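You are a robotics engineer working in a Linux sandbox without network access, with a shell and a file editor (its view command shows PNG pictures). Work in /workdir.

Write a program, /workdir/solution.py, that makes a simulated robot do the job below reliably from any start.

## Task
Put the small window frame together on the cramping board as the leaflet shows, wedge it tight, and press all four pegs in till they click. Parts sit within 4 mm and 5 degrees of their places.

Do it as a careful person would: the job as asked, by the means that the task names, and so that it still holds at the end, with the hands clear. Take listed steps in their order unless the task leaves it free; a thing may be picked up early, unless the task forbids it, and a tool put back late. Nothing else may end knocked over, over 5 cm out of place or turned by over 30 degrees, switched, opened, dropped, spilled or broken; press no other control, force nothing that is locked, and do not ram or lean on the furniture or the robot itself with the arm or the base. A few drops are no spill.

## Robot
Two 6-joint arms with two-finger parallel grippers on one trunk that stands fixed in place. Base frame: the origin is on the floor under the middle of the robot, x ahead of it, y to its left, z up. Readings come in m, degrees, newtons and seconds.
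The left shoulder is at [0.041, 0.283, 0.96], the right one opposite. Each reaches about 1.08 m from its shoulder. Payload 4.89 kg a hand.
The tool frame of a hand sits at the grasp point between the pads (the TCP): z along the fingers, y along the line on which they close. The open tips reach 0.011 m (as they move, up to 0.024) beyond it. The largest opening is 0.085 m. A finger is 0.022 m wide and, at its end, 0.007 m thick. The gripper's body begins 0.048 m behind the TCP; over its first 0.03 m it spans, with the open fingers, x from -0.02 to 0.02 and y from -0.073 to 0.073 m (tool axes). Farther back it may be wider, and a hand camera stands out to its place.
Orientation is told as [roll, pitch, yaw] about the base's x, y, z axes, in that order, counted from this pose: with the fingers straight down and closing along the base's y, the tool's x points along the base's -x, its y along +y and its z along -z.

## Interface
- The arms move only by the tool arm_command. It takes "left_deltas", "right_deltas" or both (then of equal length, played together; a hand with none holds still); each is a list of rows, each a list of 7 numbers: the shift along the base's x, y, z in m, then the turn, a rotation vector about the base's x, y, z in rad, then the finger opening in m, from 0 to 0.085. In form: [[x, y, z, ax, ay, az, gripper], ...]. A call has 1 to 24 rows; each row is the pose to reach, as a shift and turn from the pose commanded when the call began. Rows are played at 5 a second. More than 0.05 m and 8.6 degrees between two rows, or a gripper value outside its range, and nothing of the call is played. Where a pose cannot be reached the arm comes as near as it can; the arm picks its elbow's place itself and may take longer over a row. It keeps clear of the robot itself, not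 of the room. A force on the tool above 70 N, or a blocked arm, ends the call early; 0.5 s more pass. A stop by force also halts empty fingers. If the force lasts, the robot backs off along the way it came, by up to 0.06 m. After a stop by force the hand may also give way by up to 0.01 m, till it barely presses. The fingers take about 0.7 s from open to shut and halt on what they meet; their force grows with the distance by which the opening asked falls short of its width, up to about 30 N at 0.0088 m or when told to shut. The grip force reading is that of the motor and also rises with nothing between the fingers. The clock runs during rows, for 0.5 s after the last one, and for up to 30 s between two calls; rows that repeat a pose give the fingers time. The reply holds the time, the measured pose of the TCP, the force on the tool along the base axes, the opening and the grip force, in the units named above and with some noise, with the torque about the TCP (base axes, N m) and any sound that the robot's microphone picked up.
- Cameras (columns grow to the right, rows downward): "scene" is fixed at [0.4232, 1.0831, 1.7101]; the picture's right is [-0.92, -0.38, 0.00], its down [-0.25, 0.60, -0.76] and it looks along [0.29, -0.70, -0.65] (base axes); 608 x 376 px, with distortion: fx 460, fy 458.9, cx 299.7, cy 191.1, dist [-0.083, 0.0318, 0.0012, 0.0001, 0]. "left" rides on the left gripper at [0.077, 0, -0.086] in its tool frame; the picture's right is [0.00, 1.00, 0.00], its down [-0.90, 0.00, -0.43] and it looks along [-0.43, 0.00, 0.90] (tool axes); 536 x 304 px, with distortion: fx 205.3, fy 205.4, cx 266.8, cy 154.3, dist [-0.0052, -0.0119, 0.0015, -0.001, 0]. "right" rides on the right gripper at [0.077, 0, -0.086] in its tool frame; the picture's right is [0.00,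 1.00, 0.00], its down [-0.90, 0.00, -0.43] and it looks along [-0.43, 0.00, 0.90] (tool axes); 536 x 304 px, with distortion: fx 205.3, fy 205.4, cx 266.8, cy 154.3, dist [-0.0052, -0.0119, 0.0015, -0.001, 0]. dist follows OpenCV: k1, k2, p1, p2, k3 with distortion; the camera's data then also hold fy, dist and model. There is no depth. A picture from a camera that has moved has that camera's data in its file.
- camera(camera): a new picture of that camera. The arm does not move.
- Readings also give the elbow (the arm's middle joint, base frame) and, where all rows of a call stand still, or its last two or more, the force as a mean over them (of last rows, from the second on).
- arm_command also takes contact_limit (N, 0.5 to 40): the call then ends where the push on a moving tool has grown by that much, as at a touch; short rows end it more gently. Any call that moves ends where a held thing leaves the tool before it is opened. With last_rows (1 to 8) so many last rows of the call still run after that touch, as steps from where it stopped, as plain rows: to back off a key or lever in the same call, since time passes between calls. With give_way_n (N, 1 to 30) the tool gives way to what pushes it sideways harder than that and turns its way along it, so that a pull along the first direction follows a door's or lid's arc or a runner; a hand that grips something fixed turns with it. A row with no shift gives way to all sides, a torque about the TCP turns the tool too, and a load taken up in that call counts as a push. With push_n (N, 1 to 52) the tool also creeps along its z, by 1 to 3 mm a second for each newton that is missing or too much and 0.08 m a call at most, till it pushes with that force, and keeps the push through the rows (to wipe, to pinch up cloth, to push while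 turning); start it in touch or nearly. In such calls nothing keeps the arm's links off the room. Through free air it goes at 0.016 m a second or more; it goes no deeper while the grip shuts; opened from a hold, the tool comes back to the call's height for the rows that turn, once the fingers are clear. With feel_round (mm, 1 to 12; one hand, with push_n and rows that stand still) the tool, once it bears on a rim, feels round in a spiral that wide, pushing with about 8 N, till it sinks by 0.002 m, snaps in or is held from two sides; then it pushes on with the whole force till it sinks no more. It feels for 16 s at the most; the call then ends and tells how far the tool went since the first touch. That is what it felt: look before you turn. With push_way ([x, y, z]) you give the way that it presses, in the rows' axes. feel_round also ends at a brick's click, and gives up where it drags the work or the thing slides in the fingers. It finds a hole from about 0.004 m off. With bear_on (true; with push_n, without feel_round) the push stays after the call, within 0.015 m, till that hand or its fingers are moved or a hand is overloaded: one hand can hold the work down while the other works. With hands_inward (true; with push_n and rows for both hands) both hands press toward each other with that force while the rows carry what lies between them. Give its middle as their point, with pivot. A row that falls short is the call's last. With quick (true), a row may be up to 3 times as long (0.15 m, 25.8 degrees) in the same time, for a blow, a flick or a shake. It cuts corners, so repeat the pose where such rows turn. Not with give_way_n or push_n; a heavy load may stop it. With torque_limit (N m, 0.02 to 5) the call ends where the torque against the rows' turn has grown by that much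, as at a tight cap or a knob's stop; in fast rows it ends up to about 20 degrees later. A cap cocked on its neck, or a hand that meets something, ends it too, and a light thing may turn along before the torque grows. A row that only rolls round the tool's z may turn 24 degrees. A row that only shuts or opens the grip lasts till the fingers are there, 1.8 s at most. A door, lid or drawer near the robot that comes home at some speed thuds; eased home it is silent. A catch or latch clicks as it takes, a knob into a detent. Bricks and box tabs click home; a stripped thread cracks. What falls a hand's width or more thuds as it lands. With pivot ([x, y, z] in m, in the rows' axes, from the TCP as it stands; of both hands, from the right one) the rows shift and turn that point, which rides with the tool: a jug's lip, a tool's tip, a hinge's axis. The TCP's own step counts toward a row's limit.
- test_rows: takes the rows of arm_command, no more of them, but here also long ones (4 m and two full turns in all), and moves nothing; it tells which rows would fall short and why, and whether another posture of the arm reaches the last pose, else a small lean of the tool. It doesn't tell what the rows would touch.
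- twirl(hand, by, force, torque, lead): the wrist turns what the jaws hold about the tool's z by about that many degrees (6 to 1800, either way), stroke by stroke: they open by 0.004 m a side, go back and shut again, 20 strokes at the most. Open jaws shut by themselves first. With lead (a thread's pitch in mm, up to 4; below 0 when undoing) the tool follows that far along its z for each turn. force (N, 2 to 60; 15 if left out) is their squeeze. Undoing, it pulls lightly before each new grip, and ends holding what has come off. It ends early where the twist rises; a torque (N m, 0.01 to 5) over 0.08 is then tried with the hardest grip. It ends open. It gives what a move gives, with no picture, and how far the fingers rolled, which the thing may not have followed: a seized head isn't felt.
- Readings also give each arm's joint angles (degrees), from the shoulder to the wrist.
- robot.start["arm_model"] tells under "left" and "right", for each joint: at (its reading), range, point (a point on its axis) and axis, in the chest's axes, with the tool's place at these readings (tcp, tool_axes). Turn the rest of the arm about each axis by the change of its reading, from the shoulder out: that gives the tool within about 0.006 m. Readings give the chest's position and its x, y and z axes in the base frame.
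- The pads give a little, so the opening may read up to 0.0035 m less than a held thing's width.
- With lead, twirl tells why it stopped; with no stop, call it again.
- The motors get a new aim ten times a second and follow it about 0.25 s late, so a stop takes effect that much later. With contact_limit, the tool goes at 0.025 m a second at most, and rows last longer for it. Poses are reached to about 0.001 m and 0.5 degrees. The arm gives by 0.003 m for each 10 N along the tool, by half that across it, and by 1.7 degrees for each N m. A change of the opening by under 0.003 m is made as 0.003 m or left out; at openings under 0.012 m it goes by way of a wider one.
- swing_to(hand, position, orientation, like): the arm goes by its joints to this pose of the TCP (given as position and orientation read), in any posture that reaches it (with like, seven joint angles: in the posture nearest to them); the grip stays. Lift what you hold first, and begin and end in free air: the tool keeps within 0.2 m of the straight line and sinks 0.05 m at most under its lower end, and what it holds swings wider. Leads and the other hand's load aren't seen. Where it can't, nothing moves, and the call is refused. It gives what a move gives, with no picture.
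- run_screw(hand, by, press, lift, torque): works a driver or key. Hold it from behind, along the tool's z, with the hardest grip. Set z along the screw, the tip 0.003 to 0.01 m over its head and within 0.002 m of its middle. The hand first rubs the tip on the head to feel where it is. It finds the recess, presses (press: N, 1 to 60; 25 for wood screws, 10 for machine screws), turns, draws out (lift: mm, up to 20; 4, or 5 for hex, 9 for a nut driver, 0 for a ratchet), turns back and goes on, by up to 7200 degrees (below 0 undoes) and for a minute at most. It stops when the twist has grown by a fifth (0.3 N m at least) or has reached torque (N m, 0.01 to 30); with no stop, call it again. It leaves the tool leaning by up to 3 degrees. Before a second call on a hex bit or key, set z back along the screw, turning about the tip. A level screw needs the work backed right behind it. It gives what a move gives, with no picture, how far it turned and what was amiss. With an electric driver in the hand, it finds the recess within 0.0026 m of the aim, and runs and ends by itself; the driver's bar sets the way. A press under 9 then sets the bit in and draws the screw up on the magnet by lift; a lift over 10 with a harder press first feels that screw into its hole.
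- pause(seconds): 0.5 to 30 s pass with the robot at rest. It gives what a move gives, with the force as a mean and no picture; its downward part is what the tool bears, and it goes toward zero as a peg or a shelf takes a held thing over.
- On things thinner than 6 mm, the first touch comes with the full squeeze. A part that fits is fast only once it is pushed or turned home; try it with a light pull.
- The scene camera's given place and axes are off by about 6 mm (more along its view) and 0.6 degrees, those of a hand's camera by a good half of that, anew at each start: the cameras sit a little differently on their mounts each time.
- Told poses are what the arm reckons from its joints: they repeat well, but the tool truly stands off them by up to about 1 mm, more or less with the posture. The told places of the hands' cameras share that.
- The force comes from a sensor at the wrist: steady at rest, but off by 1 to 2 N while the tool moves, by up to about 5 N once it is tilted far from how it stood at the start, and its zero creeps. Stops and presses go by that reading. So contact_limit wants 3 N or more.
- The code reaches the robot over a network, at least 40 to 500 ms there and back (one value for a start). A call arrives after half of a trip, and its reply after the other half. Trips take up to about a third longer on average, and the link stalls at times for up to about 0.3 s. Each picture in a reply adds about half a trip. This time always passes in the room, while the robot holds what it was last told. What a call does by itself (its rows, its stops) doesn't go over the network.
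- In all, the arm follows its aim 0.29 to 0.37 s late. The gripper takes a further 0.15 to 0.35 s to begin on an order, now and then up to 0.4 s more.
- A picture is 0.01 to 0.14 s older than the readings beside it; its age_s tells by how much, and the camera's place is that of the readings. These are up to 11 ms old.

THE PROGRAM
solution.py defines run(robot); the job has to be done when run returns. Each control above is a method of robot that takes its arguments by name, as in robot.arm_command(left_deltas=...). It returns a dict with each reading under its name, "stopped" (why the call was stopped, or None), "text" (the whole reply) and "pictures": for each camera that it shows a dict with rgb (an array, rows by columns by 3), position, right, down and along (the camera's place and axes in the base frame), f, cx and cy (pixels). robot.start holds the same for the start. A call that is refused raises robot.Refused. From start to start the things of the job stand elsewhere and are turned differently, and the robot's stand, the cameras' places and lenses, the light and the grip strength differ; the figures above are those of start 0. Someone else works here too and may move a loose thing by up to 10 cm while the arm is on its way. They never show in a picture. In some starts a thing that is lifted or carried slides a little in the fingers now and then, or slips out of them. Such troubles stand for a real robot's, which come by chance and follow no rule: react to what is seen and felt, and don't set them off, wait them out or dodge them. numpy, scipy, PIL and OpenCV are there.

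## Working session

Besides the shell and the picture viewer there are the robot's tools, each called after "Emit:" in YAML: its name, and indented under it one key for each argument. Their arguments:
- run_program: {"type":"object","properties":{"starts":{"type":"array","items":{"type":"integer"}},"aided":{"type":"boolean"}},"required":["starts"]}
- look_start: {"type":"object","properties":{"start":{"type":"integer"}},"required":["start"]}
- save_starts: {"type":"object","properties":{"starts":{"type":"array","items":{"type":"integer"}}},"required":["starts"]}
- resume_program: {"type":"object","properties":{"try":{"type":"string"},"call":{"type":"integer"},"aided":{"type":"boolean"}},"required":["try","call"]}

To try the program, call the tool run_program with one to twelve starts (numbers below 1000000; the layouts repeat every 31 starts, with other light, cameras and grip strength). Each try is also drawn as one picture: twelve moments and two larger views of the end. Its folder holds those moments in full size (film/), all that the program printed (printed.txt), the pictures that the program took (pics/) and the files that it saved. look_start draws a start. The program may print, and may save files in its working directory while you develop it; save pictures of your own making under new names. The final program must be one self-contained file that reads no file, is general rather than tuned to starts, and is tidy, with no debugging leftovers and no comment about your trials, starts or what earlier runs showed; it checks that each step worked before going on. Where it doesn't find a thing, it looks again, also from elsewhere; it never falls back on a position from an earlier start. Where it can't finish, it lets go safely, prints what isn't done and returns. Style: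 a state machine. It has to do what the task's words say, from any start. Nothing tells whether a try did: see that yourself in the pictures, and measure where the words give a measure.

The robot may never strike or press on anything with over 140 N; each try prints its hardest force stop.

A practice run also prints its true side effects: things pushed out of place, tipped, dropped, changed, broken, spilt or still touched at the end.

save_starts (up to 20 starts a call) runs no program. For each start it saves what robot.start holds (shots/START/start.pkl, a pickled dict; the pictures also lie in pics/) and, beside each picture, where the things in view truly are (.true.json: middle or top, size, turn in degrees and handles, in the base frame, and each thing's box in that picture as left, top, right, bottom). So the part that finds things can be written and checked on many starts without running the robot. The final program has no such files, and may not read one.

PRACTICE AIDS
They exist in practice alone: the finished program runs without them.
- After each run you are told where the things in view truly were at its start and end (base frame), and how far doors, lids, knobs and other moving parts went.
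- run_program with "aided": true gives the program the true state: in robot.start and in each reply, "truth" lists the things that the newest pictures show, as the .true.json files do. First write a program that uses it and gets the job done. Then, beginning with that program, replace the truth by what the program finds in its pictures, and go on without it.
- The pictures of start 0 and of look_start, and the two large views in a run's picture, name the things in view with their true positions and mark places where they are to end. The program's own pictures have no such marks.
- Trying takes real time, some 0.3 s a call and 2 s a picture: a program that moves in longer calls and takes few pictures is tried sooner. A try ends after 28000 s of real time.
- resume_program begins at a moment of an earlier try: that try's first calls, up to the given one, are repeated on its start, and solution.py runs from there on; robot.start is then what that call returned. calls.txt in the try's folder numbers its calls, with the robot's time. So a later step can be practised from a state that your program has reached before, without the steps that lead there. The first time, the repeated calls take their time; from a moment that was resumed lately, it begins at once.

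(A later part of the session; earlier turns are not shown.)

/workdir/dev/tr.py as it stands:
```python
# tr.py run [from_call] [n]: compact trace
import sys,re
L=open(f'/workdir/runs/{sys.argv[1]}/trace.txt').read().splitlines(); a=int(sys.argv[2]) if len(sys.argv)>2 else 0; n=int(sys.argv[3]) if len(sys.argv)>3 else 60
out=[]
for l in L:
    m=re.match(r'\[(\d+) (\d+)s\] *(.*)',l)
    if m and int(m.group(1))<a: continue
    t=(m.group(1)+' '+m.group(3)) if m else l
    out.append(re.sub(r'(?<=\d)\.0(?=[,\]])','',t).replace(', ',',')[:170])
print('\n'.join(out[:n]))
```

```bash
cd /workdir && python dev/tr.py 029_start104 178 30 | cut -c1-200; ls runs | tail -15; ls runs/029_start104 ; sed -n '186,196p' runs/029_start104/calls.txt | cut -c1-250
```

```text
179 bring near stile pic 49
181 plan left transfer 0.1 [0.886,0.453,0.77,2.262,0,0] [0.702,0.07,0.792,-90.113,0,0]
186 grip 40.0 1.0 0.23 [0.7,-0.2,-0]
186 put_down near stile pic 51
189 TROUBLE the stile slipped from the fingers
189 recover near stile pic 51
190 search near stile pic 51
191 ! [] stopped in row 1 (left hand): the held thing left the tool; the commanded pose is now the 
191 TROUBLE the arm met something
191 recover near stile pic 51
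192 search near stile pic 51
199 recall stile [0.716,0.05,0.805] 0.0 False
199 found stile [0.723,0.071,0.777] [-0.01,-1,-0] 0.95 pic 53
205 confirm stile [0.723,0.071,0.777] [(0.93,[0.723,0.071,0.777],[-0.01,-1,-0]),(0.9,[0.723,0.07,0.777],[-0.01,-1,-0])]
205 slide_in near stile [-36,0.8,-0] 0.2 pic 57
212 grip 40.0 0.91 0.23 [0.7,-1.3,-0]
215 drive True [-6.5,-0.9,-0.6] [-0.6,-0.2,-0.3]
220 bring left dog pic 60
223 plan right transfer 0.0 [0.948,-0.359,0.803,-8.269,5,0] [0.705,0.155,0.805,33.101,5,-0]
227 insert left dog pic 61
229 ! [] stopped in row 4 (right hand): the held thing left the tool; the commanded pose is now the
229 TROUBLE the dog slipped from the fingers
229 recover left dog pic 61
230 search left dog pic 61
237 recall dog [0.939,-0.34,0.827] 0.0 False
237 found dog [0.95,-0.359,0.77] [-0,0,1] 1.04 pic 63
243 confirm dog [0.95,-0.359,0.77] [(0.96,[0.95,-0.358,0.77],[-0,0,1]),(0.95,[0.95,-0.359,0.768],[-0,0.01,1])]
243 bring left dog pic 67
245 plan right transfer 0.0 [0.947,-0.359,0.803,6.225,5,-0] [0.705,0.154,0.805,32.73,5,-0]
249 insert left dog pic 68
026_start95
027_start75
028_start75
029_start100
029_start101
029_start102
029_start103
029_start104
029_start105
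029_start106
029_start107
029_start96
029_start97
029_start98
029_start99
calls.txt
film
film.png
log.pkl
pics
printed.txt
solution.py
trace.txt
186 399.0 s camera
187 400.5 s arm_command
188 405.7 s arm_command
189 410.1 s arm_command
190 411.8 s arm_command
191 413.5 s arm_command
192 414.7 s arm_command
193 416.0 s arm_command
194 417.6 s arm_command
195 417.7 s camera
196 421.2 s arm_command
```

```bash
cd /workdir && cat dev/x_log.py; cat dev/build.py; cat dev/ed.py
```

```text
import pickle as _pk, time as _tm, traceback as _tb
_LOG=[]; _TXT=[]; _JOB=[]
class _Spy:
    def __init__(s,r): s.r=r; s.start=r.start; s.time=r.start['time']; s.truth=r.start.get('truth'); s.n=0
    def __getattr__(s,k):
        f=getattr(s.r,k)
        def g(**kw):
            rep=f(**kw); s.n+=1; s.time=rep.get('time',s.time); s.last=rep
            if k=='camera': s.truth=rep.get('truth')
            else:
                h=[l for l in rep['text'].splitlines() if l.startswith('heard')]
                if h or (rep['stopped'] and 'as much as was asked' not in rep['stopped']): _say('  !',h,(rep['stopped'] or '')[:90])
            return rep
        return g
def _say(*w):
    r=_JOB[0].arms[0].robot
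    _TXT.append(f"[{r.n} {r.time:.0f}s] "+' '.join(str(x.tolist()) if isinstance(x,np.ndarray) else str(x) for x in w))
_look=Arm.look
def _logged(self):
    v=_look(self); sc=_JOB[0].scene
    _LOG.append(dict(hand=self.name,picture={k:x for k,x in v.picture.items() if k!='rgb'},tool=v.tool,opening=v.opening,truth=self.robot.truth,time=self.robot.time,mount=self.mount,grey=self.grey,n=self.robot.n,
       things=sc and [(t.shape.name,t.pose,t is self.held) for t in sc.others()],surveyed=sc and sc.surveyed))
    return v
Arm.look=_logged
_refresh=Scene.refresh
def _lr(self,view,*a):
    before=list(self.things); seen=_refresh(self,view,*a)
    _LOG[-1]['after']=[(t.shape.name,t.pose,t is view.hand.held) for t in self.others()]
    for t in before:
        if t not in self.things: _say('  lost',t.shape.name,np.round(t.middle,3),getattr(t,'note',None),'pic',len(_LOG)-1)
    for t in self.things:
        if t not in before: _say('  found',t.shape.name,np.round(t.middle,3),np.round(t.axis,2),getattr(t,'note',None),'pic',len(_LOG)-1)
    return seen
Scene.refresh=_lr
_complete=Scene.complete
def _lc(self,views,*a):
    before=list(self.things); res=_complete(self,views,*a)
    for t in self.things:
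        if t not in before: _say('  found',t.shape.name,np.round(t.middle,3),np.round(t.axis,2),getattr(t,'note',None),'pic',len(_LOG)-1)
    return res
Scene.complete=_lc
_recall=Scene.recall
def _lrc(self,views):
    L=list(self.lost); _recall(self,views)
    for t in L: _say('  recall',t.shape.name,np.round(t.middle,3),t.note,t in self.things)
Scene.recall=_lrc
Job.note=lambda self,*w:_say('  ',*w)
def _wrap(name):
    f=getattr(Job,name)
    def g(self):
        if name!='choose':
            m=self.step and self.part and self.step.misfit(self.part,self.scene.board)
            _say(name,self.step and self.step.name,*((np.round(m[0]*1000,1),round(m[1],1)) if m and name not in('put_down','insert','search','recover') else ()),'pic',len(_LOG))
        try: return f(self)
        except Trouble as e: _say('  TROUBLE',e); raise
    g.__name__=name; setattr(Job,name,g)
for _n in 'find_board survey search choose bring put_down insert square_up slide_in drive_wedge press_in recover finish drag inspect'.split():
    if hasattr(Job,_n): _wrap(_n)
_print=print
def print(*a):
    if str(a[0]).startswith(('Not done','The frame','Trace')): _print(*a)
def run(robot):
    j=Job(_Spy(robot)); _JOB.append(j)
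    try: j.run()
    except Exception: print(_tb.format_exc()); _say(_tb.format_exc())
    if j.scene: _say('end',[(s.name,np.round(s.misfit(j.part_at(s),j.scene.board)[0]*1000,1).tolist()) for s in j.steps if j.part_at(s)],'cpu',round(_tm.process_time()))
    _pk.dump(_LOG,open('log.pkl','wb')); open('trace.txt','w').write('\n'.join(_TXT)+'\n')
#!/usr/bin/env python
# build.py [extra files...] -> /workdir/solution.py ; also dev/sol.py (importable, no extras). Without extras the note lines are stripped.
import glob,sys,re
s=''.join(open(f).read() for f in sorted(glob.glob('/workdir/src/*.py'))).rstrip()+'\n'
clean=''.join(l for l in s.splitlines(True) if not re.match(r'\s*(self\.note\(|thing\.note = )',l))
assert 'note' not in clean
open('/workdir/dev/sol.py','w').write(s+'\nJob.note=lambda *a:None\n')
open('/workdir/dev/clean.py','w').write(clean)
if '--lib' not in sys.argv:
    open('/workdir/solution.py','w').write(s+''.join('\n\n'+open(f).read() for f in sys.argv[1:]) if sys.argv[1:] else clean)
import glob
class F:
    def __init__(s,n): s.p=glob.glob(f'/workdir/src/{n}*.py')[0] if str(n).isdigit() else n; s.s=open(s.p).read()
    def r(s,a,b,n=1):
        assert s.s.count(a)>=1,('missing',a); assert n==0 or s.s.count(a)==n,('count',s.s.count(a),a)
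        s.s=s.s.replace(a,b); return s
    def between(s,a,b,new):
        assert s.s.count(a)==1,('count',s.s.count(a),a); i=s.s.index(a); j=s.s.index(b,i+1) if b else len(s.s); s.s=s.s[:i]+new+s.s[j:]; return s
    def w(s): open(s.p,'w').write(s.s)
```

```bash
cd /workdir && cat src/10_geometry.py src/20_shapes.py src/30_hand.py
```

```text
"""Builds the small window frame on the cramping board, wedges it and presses its pegs home.

The hand cameras are calibrated on the board, the parts are found by fitting their edges, and
every grip, push and route is checked against a box model of the arms and the bench. Lengths
are in metres, angles in degrees. A tool pose is (x, y, z, yaw, tilt, roll).
"""
import itertools

import cv2
import numpy as np
from numpy.linalg import inv, norm
from scipy import ndimage
from scipy.optimize import linprog
from scipy.spatial.transform import Rotation

BENCH_Z = 0.740
BOARD_Z = 0.762
UP = np.array([0.0, 0.0, 1.0])
CUBE = np.array(list(itertools.product((-1.0, 1.0), repeat=3)))
FINGERS_DOWN = np.diag([-1.0, 1.0, -1.0])


class Trouble(Exception):
    """A step went wrong in a way that a fresh look and another try may put right."""


# ---------------------------------------------------------------- geometry

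def frame(x=0.0, y=0.0, z=0.0, yaw=0.0, pitch=0.0, roll=0.0):
    result = np.eye(4)
    result[:3, :3] = Rotation.from_euler("xyz", [roll, pitch, yaw], degrees=True).as_matrix()
    result[:3, 3] = x, y, z
    return result


def nudge(change):
    """The frame for a small shift and a rotation vector in degrees."""
    result = np.eye(4)
    result[:3, :3] = cv2.Rodrigues(np.radians(change[3:]))[0]
    result[:3, 3] = change[:3]
    return result


def carry(transform, points):
    return np.asarray(points) @ transform[:3, :3].T + transform[:3, 3]


def unit(vectors):
    return vectors / np.maximum(norm(vectors, axis=-1, keepdims=True), 1e-9)


def wrap(angle):
    return (angle + 180.0) % 360.0 - 180.0


def heading(vector):
    return np.degrees(np.arctan2(vector[..., 1], vector[..., 0]))


def ramp(value, low, high):
    return np.clip((value - low) / (high - low), 0.0, 1.0)


def combinations(*choices):
    """One column for each list of choices, running through all their combinations."""
    return [grid.ravel() for grid in np.meshgrid(*choices, indexing="ij")]


def tool_frames(poses):
    poses = np.asarray(poses, float)
    flat = poses.reshape(-1, 6)
    frames = np.tile(np.eye(4), (len(flat), 1, 1))
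    if len(flat):
        turns = Rotation.from_euler("ZXY", flat[:, [3, 5, 4]] * [1, 1, -1], degrees=True)
        frames[:, :3, :3] = turns.as_matrix() @ FINGERS_DOWN
        frames[:, :3, 3] = flat[:, :3]
    return frames.reshape(poses.shape[:-1] + (4, 4))


def tool_poses(frames):
    """Yaw and roll are those of the closing line, and tilt leans the fingers about that line."""
    closing = frames[..., :3, 1]
    yaw = wrap(heading(closing) - 90.0)
    roll = np.degrees(np.arcsin(np.clip(closing[..., 2], -1.0, 1.0)))
    tilt = np.degrees(np.arctan2(-frames[..., 2, 0], -frames[..., 2, 2]))
    return np.concatenate([frames[..., :3, 3], np.stack([yaw, tilt, roll], -1)], -1)


def shifted(pose, shift):
    return np.asarray(pose) + np.r_[shift, 0.0, 0.0, 0.0]


def box(x0, x1, y0, y1, z0, z1):
    """A box, as the map that stretches the cube from -1 to 1 over it."""
    result = np.diag([abs(x1 - x0) / 2, abs(y1 - y0) / 2, abs(z1 - z0) / 2, 1.0])
    result[:3, 3] = (x0 + x1) / 2, (y0 + y1) / 2, (z0 + z1) / 2
    return result


def beams(starts, ends, side, radius):
    """Square boxes round the lines from starts to ends."""
    half = (ends - starts) / 2
    boxes = np.tile(np.eye(4), (len(starts), 1, 1))
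    boxes[:, :3] = np.stack([half, side * radius, np.cross(unit(half), side) * radius, starts + half], -1)
    return boxes


def clearance(boxes, obstacles, enough=0.03):
    """The least gap between each row of boxes and the obstacles, by separating axes."""
    least = np.full(boxes.shape[:-2], enough)
    spans, middles = boxes[..., :3, :3], boxes[..., :3, 3]
    for obstacle in obstacles:
        half = norm(obstacle[:3, :3], axis=0)
        axes = (obstacle[:3, :3] / half).T
        offset = middles - obstacle[:3, 3]
        gap = (abs(offset @ axes.T) - half - abs(axes @ spans).sum(-1)).max(-1)
        near = gap < least
        if near.any():
            own = unit(spans[near].transpose(0, 2, 1))
            tests = np.concatenate([own, unit(np.cross(own[:, :, None], axes).reshape(-1, 9, 3))], 1)
            apart = (abs(tests @ offset[near][:, :, None])[..., 0] - abs(tests @ spans[near]).sum(-1)
                     - abs(tests @ obstacle[:3, :3]).sum(-1))
            least[near] = np.minimum(least[near], np.maximum(gap[near], apart.max(-1)))
    return least.min(-1)


# ---------------------------------------------------------------- shapes

def oblong(x0, x1, y0, y1):
    return [(x0, y0), (x1, y0), (x1, y1), (x0, y1)]


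def circle(x, y, radius, sides=16):
    turn = np.linspace(0.0, 2 * np.pi, sides, endpoint=False)
    return np.c_[x + radius * np.cos(turn), y + radius * np.sin(turn)]


def level(outline, z):
    return np.c_[outline, np.full(len(outline), z)]


def prism(outline, z0, z1):
    return level(outline, z0), level(outline, z1)


def turned(x0, radius0, x1, radius1):
    """A cylinder or a blunt cone along x."""
    return tuple(np.roll(level(circle(0.0, 0.0, radius, 24), x), 1, axis=1)
                 for x, radius in ((x0, radius0), (x1, radius1)))


class Shape:
    """Convex solids, each spanned between two outlines, and the rims of holes in their faces."""

    def __init__(self, name, solids, rims=(), spacing=0.004, boxes=None):
        self.name = name
        self.corners = [np.vstack(solid) for solid in solids]
        self.size = np.ptp(np.vstack(self.corners), axis=0)
        self.boxes = np.array(boxes or [box(*np.c_[c.min(0), c.max(0)].ravel()) for c in self.corners])
        self.planes = []
        edges, skin = [], []
        for low, high in solids:
            middle = (low.mean(0) + high.mean(0)) / 2
            sides = unit(np.cross(np.roll(low, -1, 0) - low, high - low))
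            sides *= np.sign(((low - middle) * sides).sum(1))[:, None]
            top = unit(high.mean(0) - middle)
            normals, anchors = np.vstack([sides, top, -top]), np.vstack([low, high[0], low[0]])
            self.planes.append(np.c_[normals, -(normals * anchors).sum(1)])
            edges += [(low[i], high[i], sides[i - 1], sides[i], 1 if len(low) > 8 else 0) for i in range(len(low))]
            for ring, normal in ((low, -top), (high, top)):
                is_seam = sum(np.array_equal(ring, other) for solid in solids for other in solid) > 1
                edges += [(ring[i - 1], ring[i], sides[i - 1], normal, 0) for i in range(len(ring)) if not is_seam]
            skin += [middle + 0.6 * (share * low + (1 - share) * high - middle) for share in (0.0, 0.5, 1.0)]
        for rim, normal in rims:
            edges += [(rim[i - 1], rim[i], normal, normal, 2) for i in range(len(rim))]
        samples = []
        for start, end, one, other, style in edges:
            count = max(1, round(norm(end - start) / spacing))
            samples += [np.r_[start + (end - start) * (i + 0.5) / count, unit(end - start), one, other, style]
                        for i in range(count)]
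        self.points, self.tangents, self.one, self.other, style = np.split(np.array(samples), [3, 6, 9, 12], 1)
        self.is_smooth, self.is_rim = style[:, 0] == 1, style[:, 0] == 2
        self.is_crosswise = self.is_rim | (abs(self.tangents[:, 0]) < 0.9)
        self.inside = np.vstack(skin)

    def edges_seen_from(self, eye):
        sight = unit(eye - self.points)
        one, other = (sight * self.one).sum(1), (sight * self.other).sum(1)
        facing = np.where(self.is_smooth, one * other < 0, np.maximum(one, other) > 0.25 * self.is_rim)
        return np.flatnonzero(facing & (abs((sight * self.tangents).sum(1)) < 0.95))


def holes(places, radius, z):
    return [(level(circle(x, y, radius), z), UP) for x, y in places]


def mortise(x):
    return level(oblong(x - 0.0155, x + 0.0155, -0.0055, 0.0055), 0.02)[:, [0, 2, 1]], np.array([0.0, 1.0, 0.0])


def tenon(way):
    outline = [(0.055, -0.015), (0.079, -0.015), (0.085, -0.012), (0.085, 0.012), (0.079, 0.015), (0.055, 0.015)]
    return prism(np.array(outline) * way, -0.005, 0.005)


DOG_HOLES = [(-0.0975, 0.085), (-0.0975, -0.085)]
STILE_HOLES = [(0.095, 0.005), (-0.095, 0.005)]
BLOCK_HOLES = [(x, -0.024) for x in (-0.066, -0.022, 0.022, 0.066)]

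BOARD = Shape("board",
              [prism(oblong(-0.15, 0.15, -0.18, 0.18), BENCH_Z - BOARD_Z, 0.0),
               prism(oblong(0.125, 0.15, -0.18, 0.18), 0.0, 0.022), prism(oblong(0.07, 0.125, 0.15, 0.18), 0.0, 0.022)],
              holes(DOG_HOLES, 0.008, 0.0) + holes(itertools.product((-0.135, 0.03), (-0.165, 0.165)), 0.004, 0.0),
              spacing=0.01)
LEAFLET = Shape("leaflet", [prism(oblong(0.0, 0.305, -0.21, 0.21), -0.002, 0.0)], spacing=0.01)
BLOCK = Shape("peg block", [prism(oblong(-0.09, 0.09, -0.0475, 0.0475), -0.012, 0.012)],
              holes([(-0.04, 0.024), (0.04, 0.024)], 0.008, 0.012))
STILE = Shape("stile", [prism(oblong(-0.15, 0.15, -0.02, 0.02), -0.015, 0.015)],
              holes(STILE_HOLES, 0.005, 0.015) + [mortise(-0.095), mortise(0.095)], spacing=0.006)
RAIL = Shape("rail", [prism(oblong(-0.055, 0.055, -0.022, 0.022), -0.015, 0.015), tenon(1), tenon(-1)],
             holes([(-0.07, 0.0), (0.07, 0.0)], 0.0053, 0.005))
WEDGE = Shape("wedge", [prism([(-0.05, -0.006), (0.05, -0.014), (0.05, 0.014), (-0.05, 0.006)], -0.012, 0.012)],
              spacing=0.003, boxes=[frame(y=0.01 * way, yaw=4.57 * way) @ box(-0.05, 0.05, 0.0, -0.012 * way, -0.012, 0.012)
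                                    for way in (1, -1)])
DOG = Shape("dog", [turned(-0.01, 0.012, 0.03, 0.012), turned(-0.027, 0.0077, -0.01, 0.0077),
                    turned(-0.03, 0.0055, -0.027, 0.0077)], spacing=0.0025,
            boxes=[frame(roll=spin) @ box(-0.01, 0.03, -0.012, 0.012, -0.005, 0.005) for spin in (0, 45, 90, 135)]
            + [box(-0.03, -0.01, -0.0077, 0.0077, -0.0077, 0.0077)])
PEG = Shape("peg", [turned(-0.017, 0.005, 0.025, 0.005), turned(-0.025, 0.003, -0.017, 0.005)], spacing=0.002)
DOWEL = Shape("dowel", [turned(-0.025, 0.0045, 0.025, 0.0045)], spacing=0.001)
ROUND, LONG = (DOG, PEG), (STILE, RAIL, WEDGE, BLOCK)


class Thing:
    """A shape at the pose where it was last seen."""

    def __init__(self, shape, pose):
        self.shape, self.pose = shape, pose
        self.is_fast = False

    @property
    def middle(self):
        return self.pose[:3, 3]

    @property
    def axis(self):
        return self.pose[:3, 0]

    @property
    def upright(self):
        return abs(self.axis[2]) > 0.8

    @property
    def on_side(self):
        return self.shape not in ROUND and abs(self.pose[2, 1]) > 0.7

    @property
    def boxes(self):
        return self.pose @ self.shape.boxes

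    @property
    def corners(self):
        return carry(self.pose, np.vstack(self.shape.corners))

    def hides(self, points, eye):
        """Which of the points lie behind or in this thing, as seen from the eye."""
        back = inv(self.pose)
        points, eye = carry(back, points), carry(back, eye)
        hidden = np.zeros(len(points), bool)
        for planes in self.shape.planes:
            here = points @ planes[:, :3].T + planes[:, 3] + 0.0006
            there = planes[:, :3] @ eye + planes[:, 3] + 0.0006
            share = here / np.where(abs(here - there) < 1e-9, 1e-9, here - there)
            enters = np.where(here > 0, np.where(there < 0, share, 2.0), 0.0).max(1)
            leaves = np.where((here <= 0) & (there > 0), share, 1.0).min(1)
            hidden |= enters < leaves
        return hidden


# ---------------------------------------------------------------- the robot's shape

OPEN = 0.085
PAD = 0.011                                     # half the width of a finger
LENS = np.array([0.077, 0.0, -0.086])           # the camera, in the tool frame
UPPER_ARM, FOREARM, INBOARD, WRIST_LINK, WRIST_TO_TCP = 0.425, 0.392, 0.134, 0.1, 0.242


def tip_reach(opening):
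    """How far the fingertips stand beyond the TCP."""
    return np.sqrt(0.0575 ** 2 - (opening / 2 - 0.0055) ** 2) - 0.033


def gripper_boxes(opening):
    """The tips and the fingers first, then the knuckles, the linkage, the body and the camera."""
    tip, inner = tip_reach(opening), opening / 2
    pieces = [(PAD, inner + 0.0065, tip - 0.007, tip), (PAD, inner + 0.0125, tip - 0.042, tip - 0.007),
              (0.015, min(inner + 0.04, 0.075), -0.05, tip - 0.04)]
    return np.array([box(-half, half, way * inner, way * outer, z0, z1)
                     for half, outer, z0, z1 in pieces for way in (1, -1)]
                    + [box(-0.022, 0.022, -0.075, 0.075, -0.1, -0.046), box(-0.062, 0.045, -0.045, 0.045, -0.16, -0.08),
                       box(0.04, 0.106, -0.025, 0.025, -0.125, -0.074)])


class Posture:
    """The elbow-up posture of one arm for each of many tool frames."""

    def __init__(self, side, frames):
        self.side, self.frames = side, frames
        self.shoulder = np.array([0.06, 0.42 * side, 0.96])
        self.axis = frames[:, :3, 2]
        self.wrist = frames[:, :3, 3] - WRIST_TO_TCP * self.axis
        out = self.wrist - self.shoulder
        swing = np.arctan2(out[:, 1], out[:, 0]) + side * np.arcsin(INBOARD / np.maximum(norm(out[:, :2], axis=1), 0.2))
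        self.ahead = np.c_[np.cos(swing), np.sin(swing), np.zeros(len(swing))]
        self.across = np.cross(UP, self.ahead)
        self.link = unit(np.cross(self.axis, self.across))
        out = out - WRIST_LINK * self.link
        self.run, self.rise = (out * self.ahead).sum(1), out[:, 2]
        self.stretch = np.hypot(self.run, self.rise)
        self.twist = np.degrees(np.arccos(np.clip(-(frames[:, :3, 0] * self.link).sum(1), -1.0, 1.0)))
        self.in_reach = (self.stretch < 0.811) & (self.stretch > 0.25) & (self.twist < 168.0)

    def boxes(self):
        """The forearm and the three wrist housings, with a margin."""
        stretch = np.minimum(self.stretch, UPPER_ARM + FOREARM)
        lift = np.arctan2(self.rise, self.run) + np.arccos(
            np.clip((UPPER_ARM ** 2 + stretch ** 2 - FOREARM ** 2) / (2 * UPPER_ARM * stretch), -1.0, 1.0))
        elbow = self.shoulder + UPPER_ARM * (np.cos(lift)[:, None] * self.ahead + np.sin(lift)[:, None] * UP)
        inner = self.wrist - WRIST_LINK * self.link
        outward = self.side * self.across
        outer = inner + INBOARD * outward
        return np.stack([beams(elbow, outer, self.across, 0.05),
                         beams(inner, outer + 0.06 * outward, self.link, 0.055),
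                         beams(inner - 0.065 * self.link, self.wrist, self.across, 0.055),
                         beams(self.wrist - 0.07 * self.axis, self.wrist + 0.1 * self.axis, self.link, 0.055)], 1)
```

```bash
cd /workdir && cat src/40_vision.py
```

```text
# ---------------------------------------------------------------- vision

CELL = 0.002                                    # the size of a cell in the maps of the bench

# How freely a fit may shift and turn a thing.
AT_REST = np.array([0.01, 0.01, 1e-6, 1e-4, 1e-4, 10.0])
ROUGHLY_AT_REST = np.array([0.01, 0.01, 0.003, 0.5, 0.5, 10.0])
LOOSE = np.array([0.01, 0.01, 0.01, 15.0, 15.0, 15.0])
PROPPED = np.array([0.01, 0.01, 0.005, 5.0, 5.0, 10.0])
IN_A_HOLE = np.array([0.0005, 0.0005, 1e-6, 1e-4, 1e-4, 1e-4])
IN_THE_JAWS = np.array([0.002, 0.002, 1e-6, 1e-4, 1e-4, 1.0])
FIXED = np.array([0.001, 0.001, 1e-6, 1e-4, 1e-4, 0.15])
IN_HAND = np.array([0.0002, 0.0002, 0.003, 0.3, 3.0, 1.0])


def lattice(x0, x1, y0, y1, z):
    """The points of a map, with x running along its rows and y down its columns."""
    x, y = np.meshgrid(np.arange(x0, x1, CELL), np.arange(y0, y1, CELL))
    return np.stack([x, y, np.full(x.shape, z)], -1)


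def hull(pixels):
    """The convex outline of the pixels, in eighths of a pixel."""
    return cv2.convexHull(np.round(np.clip(pixels, -2000, 2000) * 8).astype(np.int32))


def paint(image, pixels, value, grow=0):
    cv2.fillConvexPoly(image, hull(pixels), value, shift=3)
    cv2.polylines(image, [hull(pixels)], True, value, 2 * grow + 1, shift=3)


def sample(image, pixels):
    pixels = pixels.astype(np.float32)
    return cv2.remap(image, pixels[..., 0], pixels[..., 1], cv2.INTER_LINEAR)


def camera_frame(picture):
    result = frame(*picture["position"])
    result[:3, :3] = Rotation.from_matrix(np.array([picture["right"], picture["down"], picture["along"]]).T).as_matrix()
    return result


class View:
    """A picture from a hand's camera, placed by that hand's present calibration."""

    def __init__(self, hand, picture, tool, opening):
        self.hand, self.picture, self.tool, self.opening = hand, picture, tool, opening
        self.told = camera_frame(picture)
        red, green, blue = cv2.split(cv2.GaussianBlur(np.asarray(picture["rgb"], np.float32), (0, 0), 0.6) + 6.0)
        self.tone = cv2.merge([(red + green + blue) / 3, 2.0 * (red - green), green - blue])
        self.colour = cv2.GaussianBlur(cv2.merge([np.log(red / green), np.log(green), np.log(green / blue)]), (0, 0), 0.7)
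        slope = norm(np.dstack([cv2.Sobel(self.tone, cv2.CV_32F, *way) / 8 for way in ((1, 0), (0, 1))]), axis=2)
        slope /= cv2.blur(self.tone[..., 0], (7, 7)) + 25.0
        self.grain = cv2.medianBlur(np.uint8(np.minimum(1500 * slope, 255)), 41) / np.float32(1500)
        self.settle()

    def settle(self):
        """Takes over the hand's calibration and blanks out the hand's own fingers."""
        self.camera = self.told @ self.hand.mount
        self.eye = self.camera[:3, 3]
        self.free = np.zeros(self.tone.shape[:2], np.uint8)
        self.free[3:-3, 3:-3] = 1
        for piece in self.tool @ gripper_boxes(self.opening)[:7]:
            paint(self.free, self.project(carry(piece, CUBE)), 0, 2 if self.hand.calibrated else 10)

    def project(self, points, camera=None):
        camera = self.camera if camera is None else camera
        local = (points - camera[:3, 3]) @ camera[:3, :3]
        depth = np.maximum(local[..., 2], 1e-3)
        x, y = local[..., 0] / depth, local[..., 1] / depth
        k1, k2, p1, p2, k3 = self.picture.get("dist", [0.0] * 5)
        r2 = np.minimum(x * x + y * y, 3.0)
        scale = 1 + r2 * (k1 + r2 * (k2 + r2 * k3)) + 2 * np.clip(p1 * y + p2 * x, -0.02, 0.02)
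        return np.stack([self.picture["f"] * (x * scale + p2 * r2) + self.picture["cx"],
                         self.picture.get("fy", self.picture["f"]) * (y * scale + p1 * r2) + self.picture["cy"]], -1)

    def steepness(self, thing):
        """The sine of the angle at which the camera looks down on the thing."""
        return unit(self.eye - thing.middle)[2]

    def can_place(self, thing):
        """Whether the thing is near, and not seen at so flat an angle that its place would be vague."""
        return norm(thing.corners - self.eye, axis=1).min() < 0.33 and (thing.upright or self.steepness(thing) > 0.42)

    def shows(self, points, things):
        """Which points are in the picture and hidden neither by the fingers nor by the things."""
        shown = sample(self.free, self.project(points)[None])[0] > 0 if len(points) else np.zeros(0, bool)
        for thing in things:
            if shown.any():
                shown[shown] = ~thing.hides(points[shown], self.eye)
        return shown

    def colour_of(self, points, things=()):
        """The median redness, log brightness and yellowness at the points, or None if none shows."""
        shown = self.shows(points, things)
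        return np.median(sample(self.colour, self.project(points[shown])[None])[0], 0) if shown.any() else None

    def peg_wood(self, points, things):
        """How much the picture has a peg's colour at each point, and whether it could show a new peg there."""
        red, _, yellow = cv2.split(cv2.GaussianBlur(self.colour, (0, 0), 0.8) - self.hand.grey)
        wood = ramp(yellow, 0.12, 0.22) * ramp(yellow - red, -0.01, 0.05) * ramp(red, 0.02, 0.08)
        free, pixels = self.free.copy(), self.project(points)
        for thing in things:
            if thing.shape in (PEG, WEDGE, LEAFLET):
                paint(free, self.project(thing.corners), 0, 2)
        return np.array([sample(wood * free, pixels), sample(free, pixels)])

    def level_map(self, points, things):
        """A map of new edges, as doubled angles, and of the redness, weighted by how well each cell is seen; and that weight."""
        pixels, height = self.project(points), points[0, 0, 2]
        tone = sample(self.tone, pixels)
        across, down = (cv2.Sobel(tone, cv2.CV_32F, *way) / (8 * tone[..., :1] + 200.0) for way in ((1, 0), (0, 1)))
        doubled = np.dstack([(across ** 2 - down ** 2).sum(-1), 2 * (across * down).sum(-1)])
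        slope = np.sqrt(norm(doubled, axis=-1))
        strength = ramp(slope, 0.008, 0.04) * slope / (cv2.dilate(slope, np.ones((3, 3))) + 1e-6)
        free = self.free.copy()
        for corners in (carry(thing.pose, corners) for thing in things for corners in thing.shape.corners):
            cv2.polylines(free, [hull(self.project(corners))], True, 0, 3, shift=3)
            if corners[:, 2].max() > height:
                paint(free, self.project(np.maximum(corners, [-9.0, -9.0, height])), 0)
        redness = sample(self.colour, pixels)[..., 0] - self.hand.grey[0]
        weight = sample(free, pixels) / norm(points - self.eye, axis=-1) ** 3
        return np.dstack([unit(doubled) * strength[..., None], redness, np.ones_like(redness)]) * weight[..., None]

    def visible_edges(self, thing, others):
        index = thing.shape.edges_seen_from(carry(inv(thing.pose), self.eye))
        return index[self.shows(carry(thing.pose, thing.shape.points[index]), [thing, *others])]

    def match(self, thing, index, reach):
        """Seeks the picture's edge across each sampled edge: its normal, place, miss and clarity.

        A lying dog is as grey as the bench, so its edges need not stand out from the grain.
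        """
        points = carry(thing.pose, thing.shape.points[index])
        pixels = self.project(points)
        along = unit(self.project(points + 0.001 * thing.shape.tangents[index] @ thing.pose[:3, :3].T) - pixels)
        normals = along[:, ::-1] * [1, -1]
        steps = np.arange(-2 * reach - 1.5, 2 * reach + 1.6, 0.5)
        line = pixels[:, None] + normals[:, None] * steps[:, None]
        left, middle, right = (sample(self.tone, line + aside * along[:, None]) for aside in (-1.0, 0.0, 1.0))
        profile = (left + middle + right) / 3
        light = profile[..., 0].mean(1, keepdims=True) + 25.0
        slope, aslant = norm(profile[:, 2:] - profile[:, :-2], axis=2) / light, norm(left - right, axis=2)[:, 2:-2] / (2 * light)
        before, here, after = slope[:, :-2], slope[:, 1:-1], slope[:, 2:]
        peaks = (here >= before) & (here > after) & (sample(self.free, line[:, 2:-2]) > 0)
        misses = steps[2:-2] + 0.25 * (before - after) / np.minimum(before + after - 2 * here, -1e-6)
        grain = sample(self.grain, pixels[:, None]) + 0.002
        clarity = peaks * ramp(here, 0.01, 0.03)
        if thing.shape is not DOG or thing.upright:
            clarity = np.minimum(clarity, ramp(here / grain, 1.2, 2.4)) * ramp(aslant / (here + 1e-6), 0.9, 0.45)
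        merit = (clarity + 0.1) * peaks * np.minimum(here, 0.12) * np.exp(-0.5 * (misses / reach) ** 2)
        best = np.arange(len(index)), merit.argmax(1)
        miss = np.where(peaks[best], misses[best], 0.0)
        return normals, (normals * pixels).sum(1) + miss, miss, clarity[best]


def solve(misses, weights, spread, change, slack):
    """Robust least squares for the change that cancels the misses, with a prior of that spread."""
    for _ in range(3):
        now = misses(change)
        slopes = np.stack([(misses(change + step) - now) / 0.01 for step in np.diag(spread) * 0.01], 1)
        trust = weights / (1 + (now / slack) ** 2) / 0.7 ** 2
        curvature = slopes.T @ (slopes * trust[:, None]) + np.eye(len(spread))
        change = change - spread * np.linalg.solve(curvature, slopes.T @ (trust * now) + change / spread)
    return change


def fit(thing, views, others, spread=AT_REST, axes=None, reaches=(4.0, 2.5, 1.5, 1.0)):
    """Moves the thing till its edges lie on those in the views; spread is its freedom along the axes."""
    start = thing.pose
    axes = frame(*thing.middle) if axes is None else axes
    rest, change = inv(axes) @ start, np.zeros(6)
    seen = [(view, view.visible_edges(thing, others)) for view in views]
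    seen = [(view, index) for view, index in seen if len(index) >= 6]
    for reach in reaches if seen else ():
        found = [(view, thing.shape.points[index], *view.match(thing, index, reach)) for view, index in seen]

        def misses(trial):
            pose = axes @ nudge(trial) @ rest
            return np.concatenate([(view.project(carry(pose, points)) * normals).sum(1) - places
                                   for view, points, normals, places, _, _ in found])

        change = solve(misses, np.concatenate([each[-1] for each in found]), spread, change, 0.6 * reach)
        thing.pose = axes @ nudge(change) @ rest


def support(thing, views, others):
    """The share of the thing's visible edges that the views bear out, and how much of it they show.

    The sides of a long thing still match when it has slid along, so its ends and holes have to match
    as well. The dull steel of a dog never stands out all round, so less is asked of it.
    """
    shape, hits, edges, shown = thing.shape, [np.zeros(0)], [np.zeros(0, int)], 0.0
    for view in views:
        index = view.visible_edges(thing, others)
        if len(index) >= 6:
            _, _, miss, clarity = view.match(thing, index, 1.0)
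            hits.append(clarity * ramp(abs(miss), 1.8, 1.0))
            edges.append(index)
            shown = max(shown, len(index) / len(shape.edges_seen_from(carry(inv(thing.pose), view.eye))))
    hits, edges = np.concatenate(hits), np.concatenate(edges)
    weights, crosswise = 1.0 + shape.is_rim[edges], shape.is_crosswise[edges]
    share = (hits @ weights) / max(weights.sum(), 1.0)
    if shape in LONG and crosswise.sum() >= 8:
        share = min(share, hits[crosswise].mean() + 0.17)
    if shape is DOG:
        share = share / 0.8 if thing.upright else (share - 0.2) / 0.7
    return share, shown


def taper(peg, views, others):
    """By how much the views show the peg to be thinner at its tip than at its head."""
    dowel, sums = Thing(DOWEL, peg.pose), np.zeros((2, 2))
    for view in views:
        index = view.visible_edges(dowel, others)
        index = index[DOWEL.is_smooth[index] & (abs(abs(DOWEL.points[index, 0]) - 0.0215) < 0.002)]
        if len(index):
            normals, places, _, clarity = view.match(dowel, index, 1.5)
            middles = carry(peg.pose, DOWEL.points[index] * [1, 0, 0])
            radii = abs(places - (normals * view.project(middles)).sum(1)) * norm(view.eye - middles, axis=1) / view.picture["f"]
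            at_head = (DOWEL.points[index, 0] > 0).astype(int)
            np.add.at(sums, at_head, np.c_[2 * radii * clarity, clarity])
    return np.diff(sums[:, 0] / sums[:, 1])[0] if sums[:, 1].min() > 2.0 else 0.0


def hole_marks(view, board):
    """Seeks the dark middle of each dog hole: the board's points, and their normals, places and weights in the picture."""
    marks = []
    for point in level(DOG_HOLES, 0.0):
        pixels = view.project(carry(board.pose, point + lattice(-0.024, 0.024, -0.024, 0.024, 0.0)))
        light, free = cv2.GaussianBlur(sample(view.colour, pixels)[..., 1], (0, 0), 2.0), sample(view.free, pixels)
        darkest = np.unravel_index(np.where(free, light, np.inf).argmin(), light.shape)
        is_clear = np.median(light) - light[darkest] > 0.4 and free.mean() > 0.7
        marks += [(point, axis, pixels[darkest] @ axis, float(is_clear)) for axis in np.eye(2)]
    return [np.array(column) for column in zip(*marks)]


def edge_marks(view, board, reach):
    """Seeks the board's edges: its points, and their normals, places and weights in the picture."""
    index = view.visible_edges(board, [])
    normals, places, _, clarity = view.match(board, index, reach)
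    return BOARD.points[index], normals, places, clarity * (1 + 2 * BOARD.is_rim[index])


def calibrate(hand, views, board):
    """Finds how the camera sits on its mount, together with the place of the board; tells how well the views agree."""
    spread = np.array([0.0025, 0.0025, 0.005, 0.4, 0.4, 0.4, 0.01, 0.01, 1.0])
    start, change = board.pose, np.zeros(9)
    for reach in (12.0, 6.0, 3.0, 2.0, 1.5, 1.0, 1.0):
        found = [(view, *(hole_marks(view, board) if reach > 5.0 else edge_marks(view, board, reach))) for view in views]

        def misses(trial):
            mount, pose = nudge(trial[:6]), start @ frame(trial[6], trial[7], yaw=trial[8])
            return np.concatenate([(view.project(carry(pose, points), view.told @ mount) * normals).sum(1) - places
                                   for view, points, normals, places, _ in found])

        change = solve(misses, np.concatenate([each[-1] for each in found]), spread, change, 0.4 * reach)
        hand.mount, board.pose = nudge(change[:6]), start @ frame(change[6], change[7], yaw=change[8])
        hand.calibrated = reach <= 2.0
        for view in views:
            view.settle()
    top = carry(board.pose, level(np.transpose(combinations(*[np.linspace(-0.1, 0.1, 12)] * 2)), 0.0))
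    hand.grey = np.median([colour for colour in (view.colour_of(top) for view in views) if colour is not None], 0)
    return support(board, views, [])[0]
```

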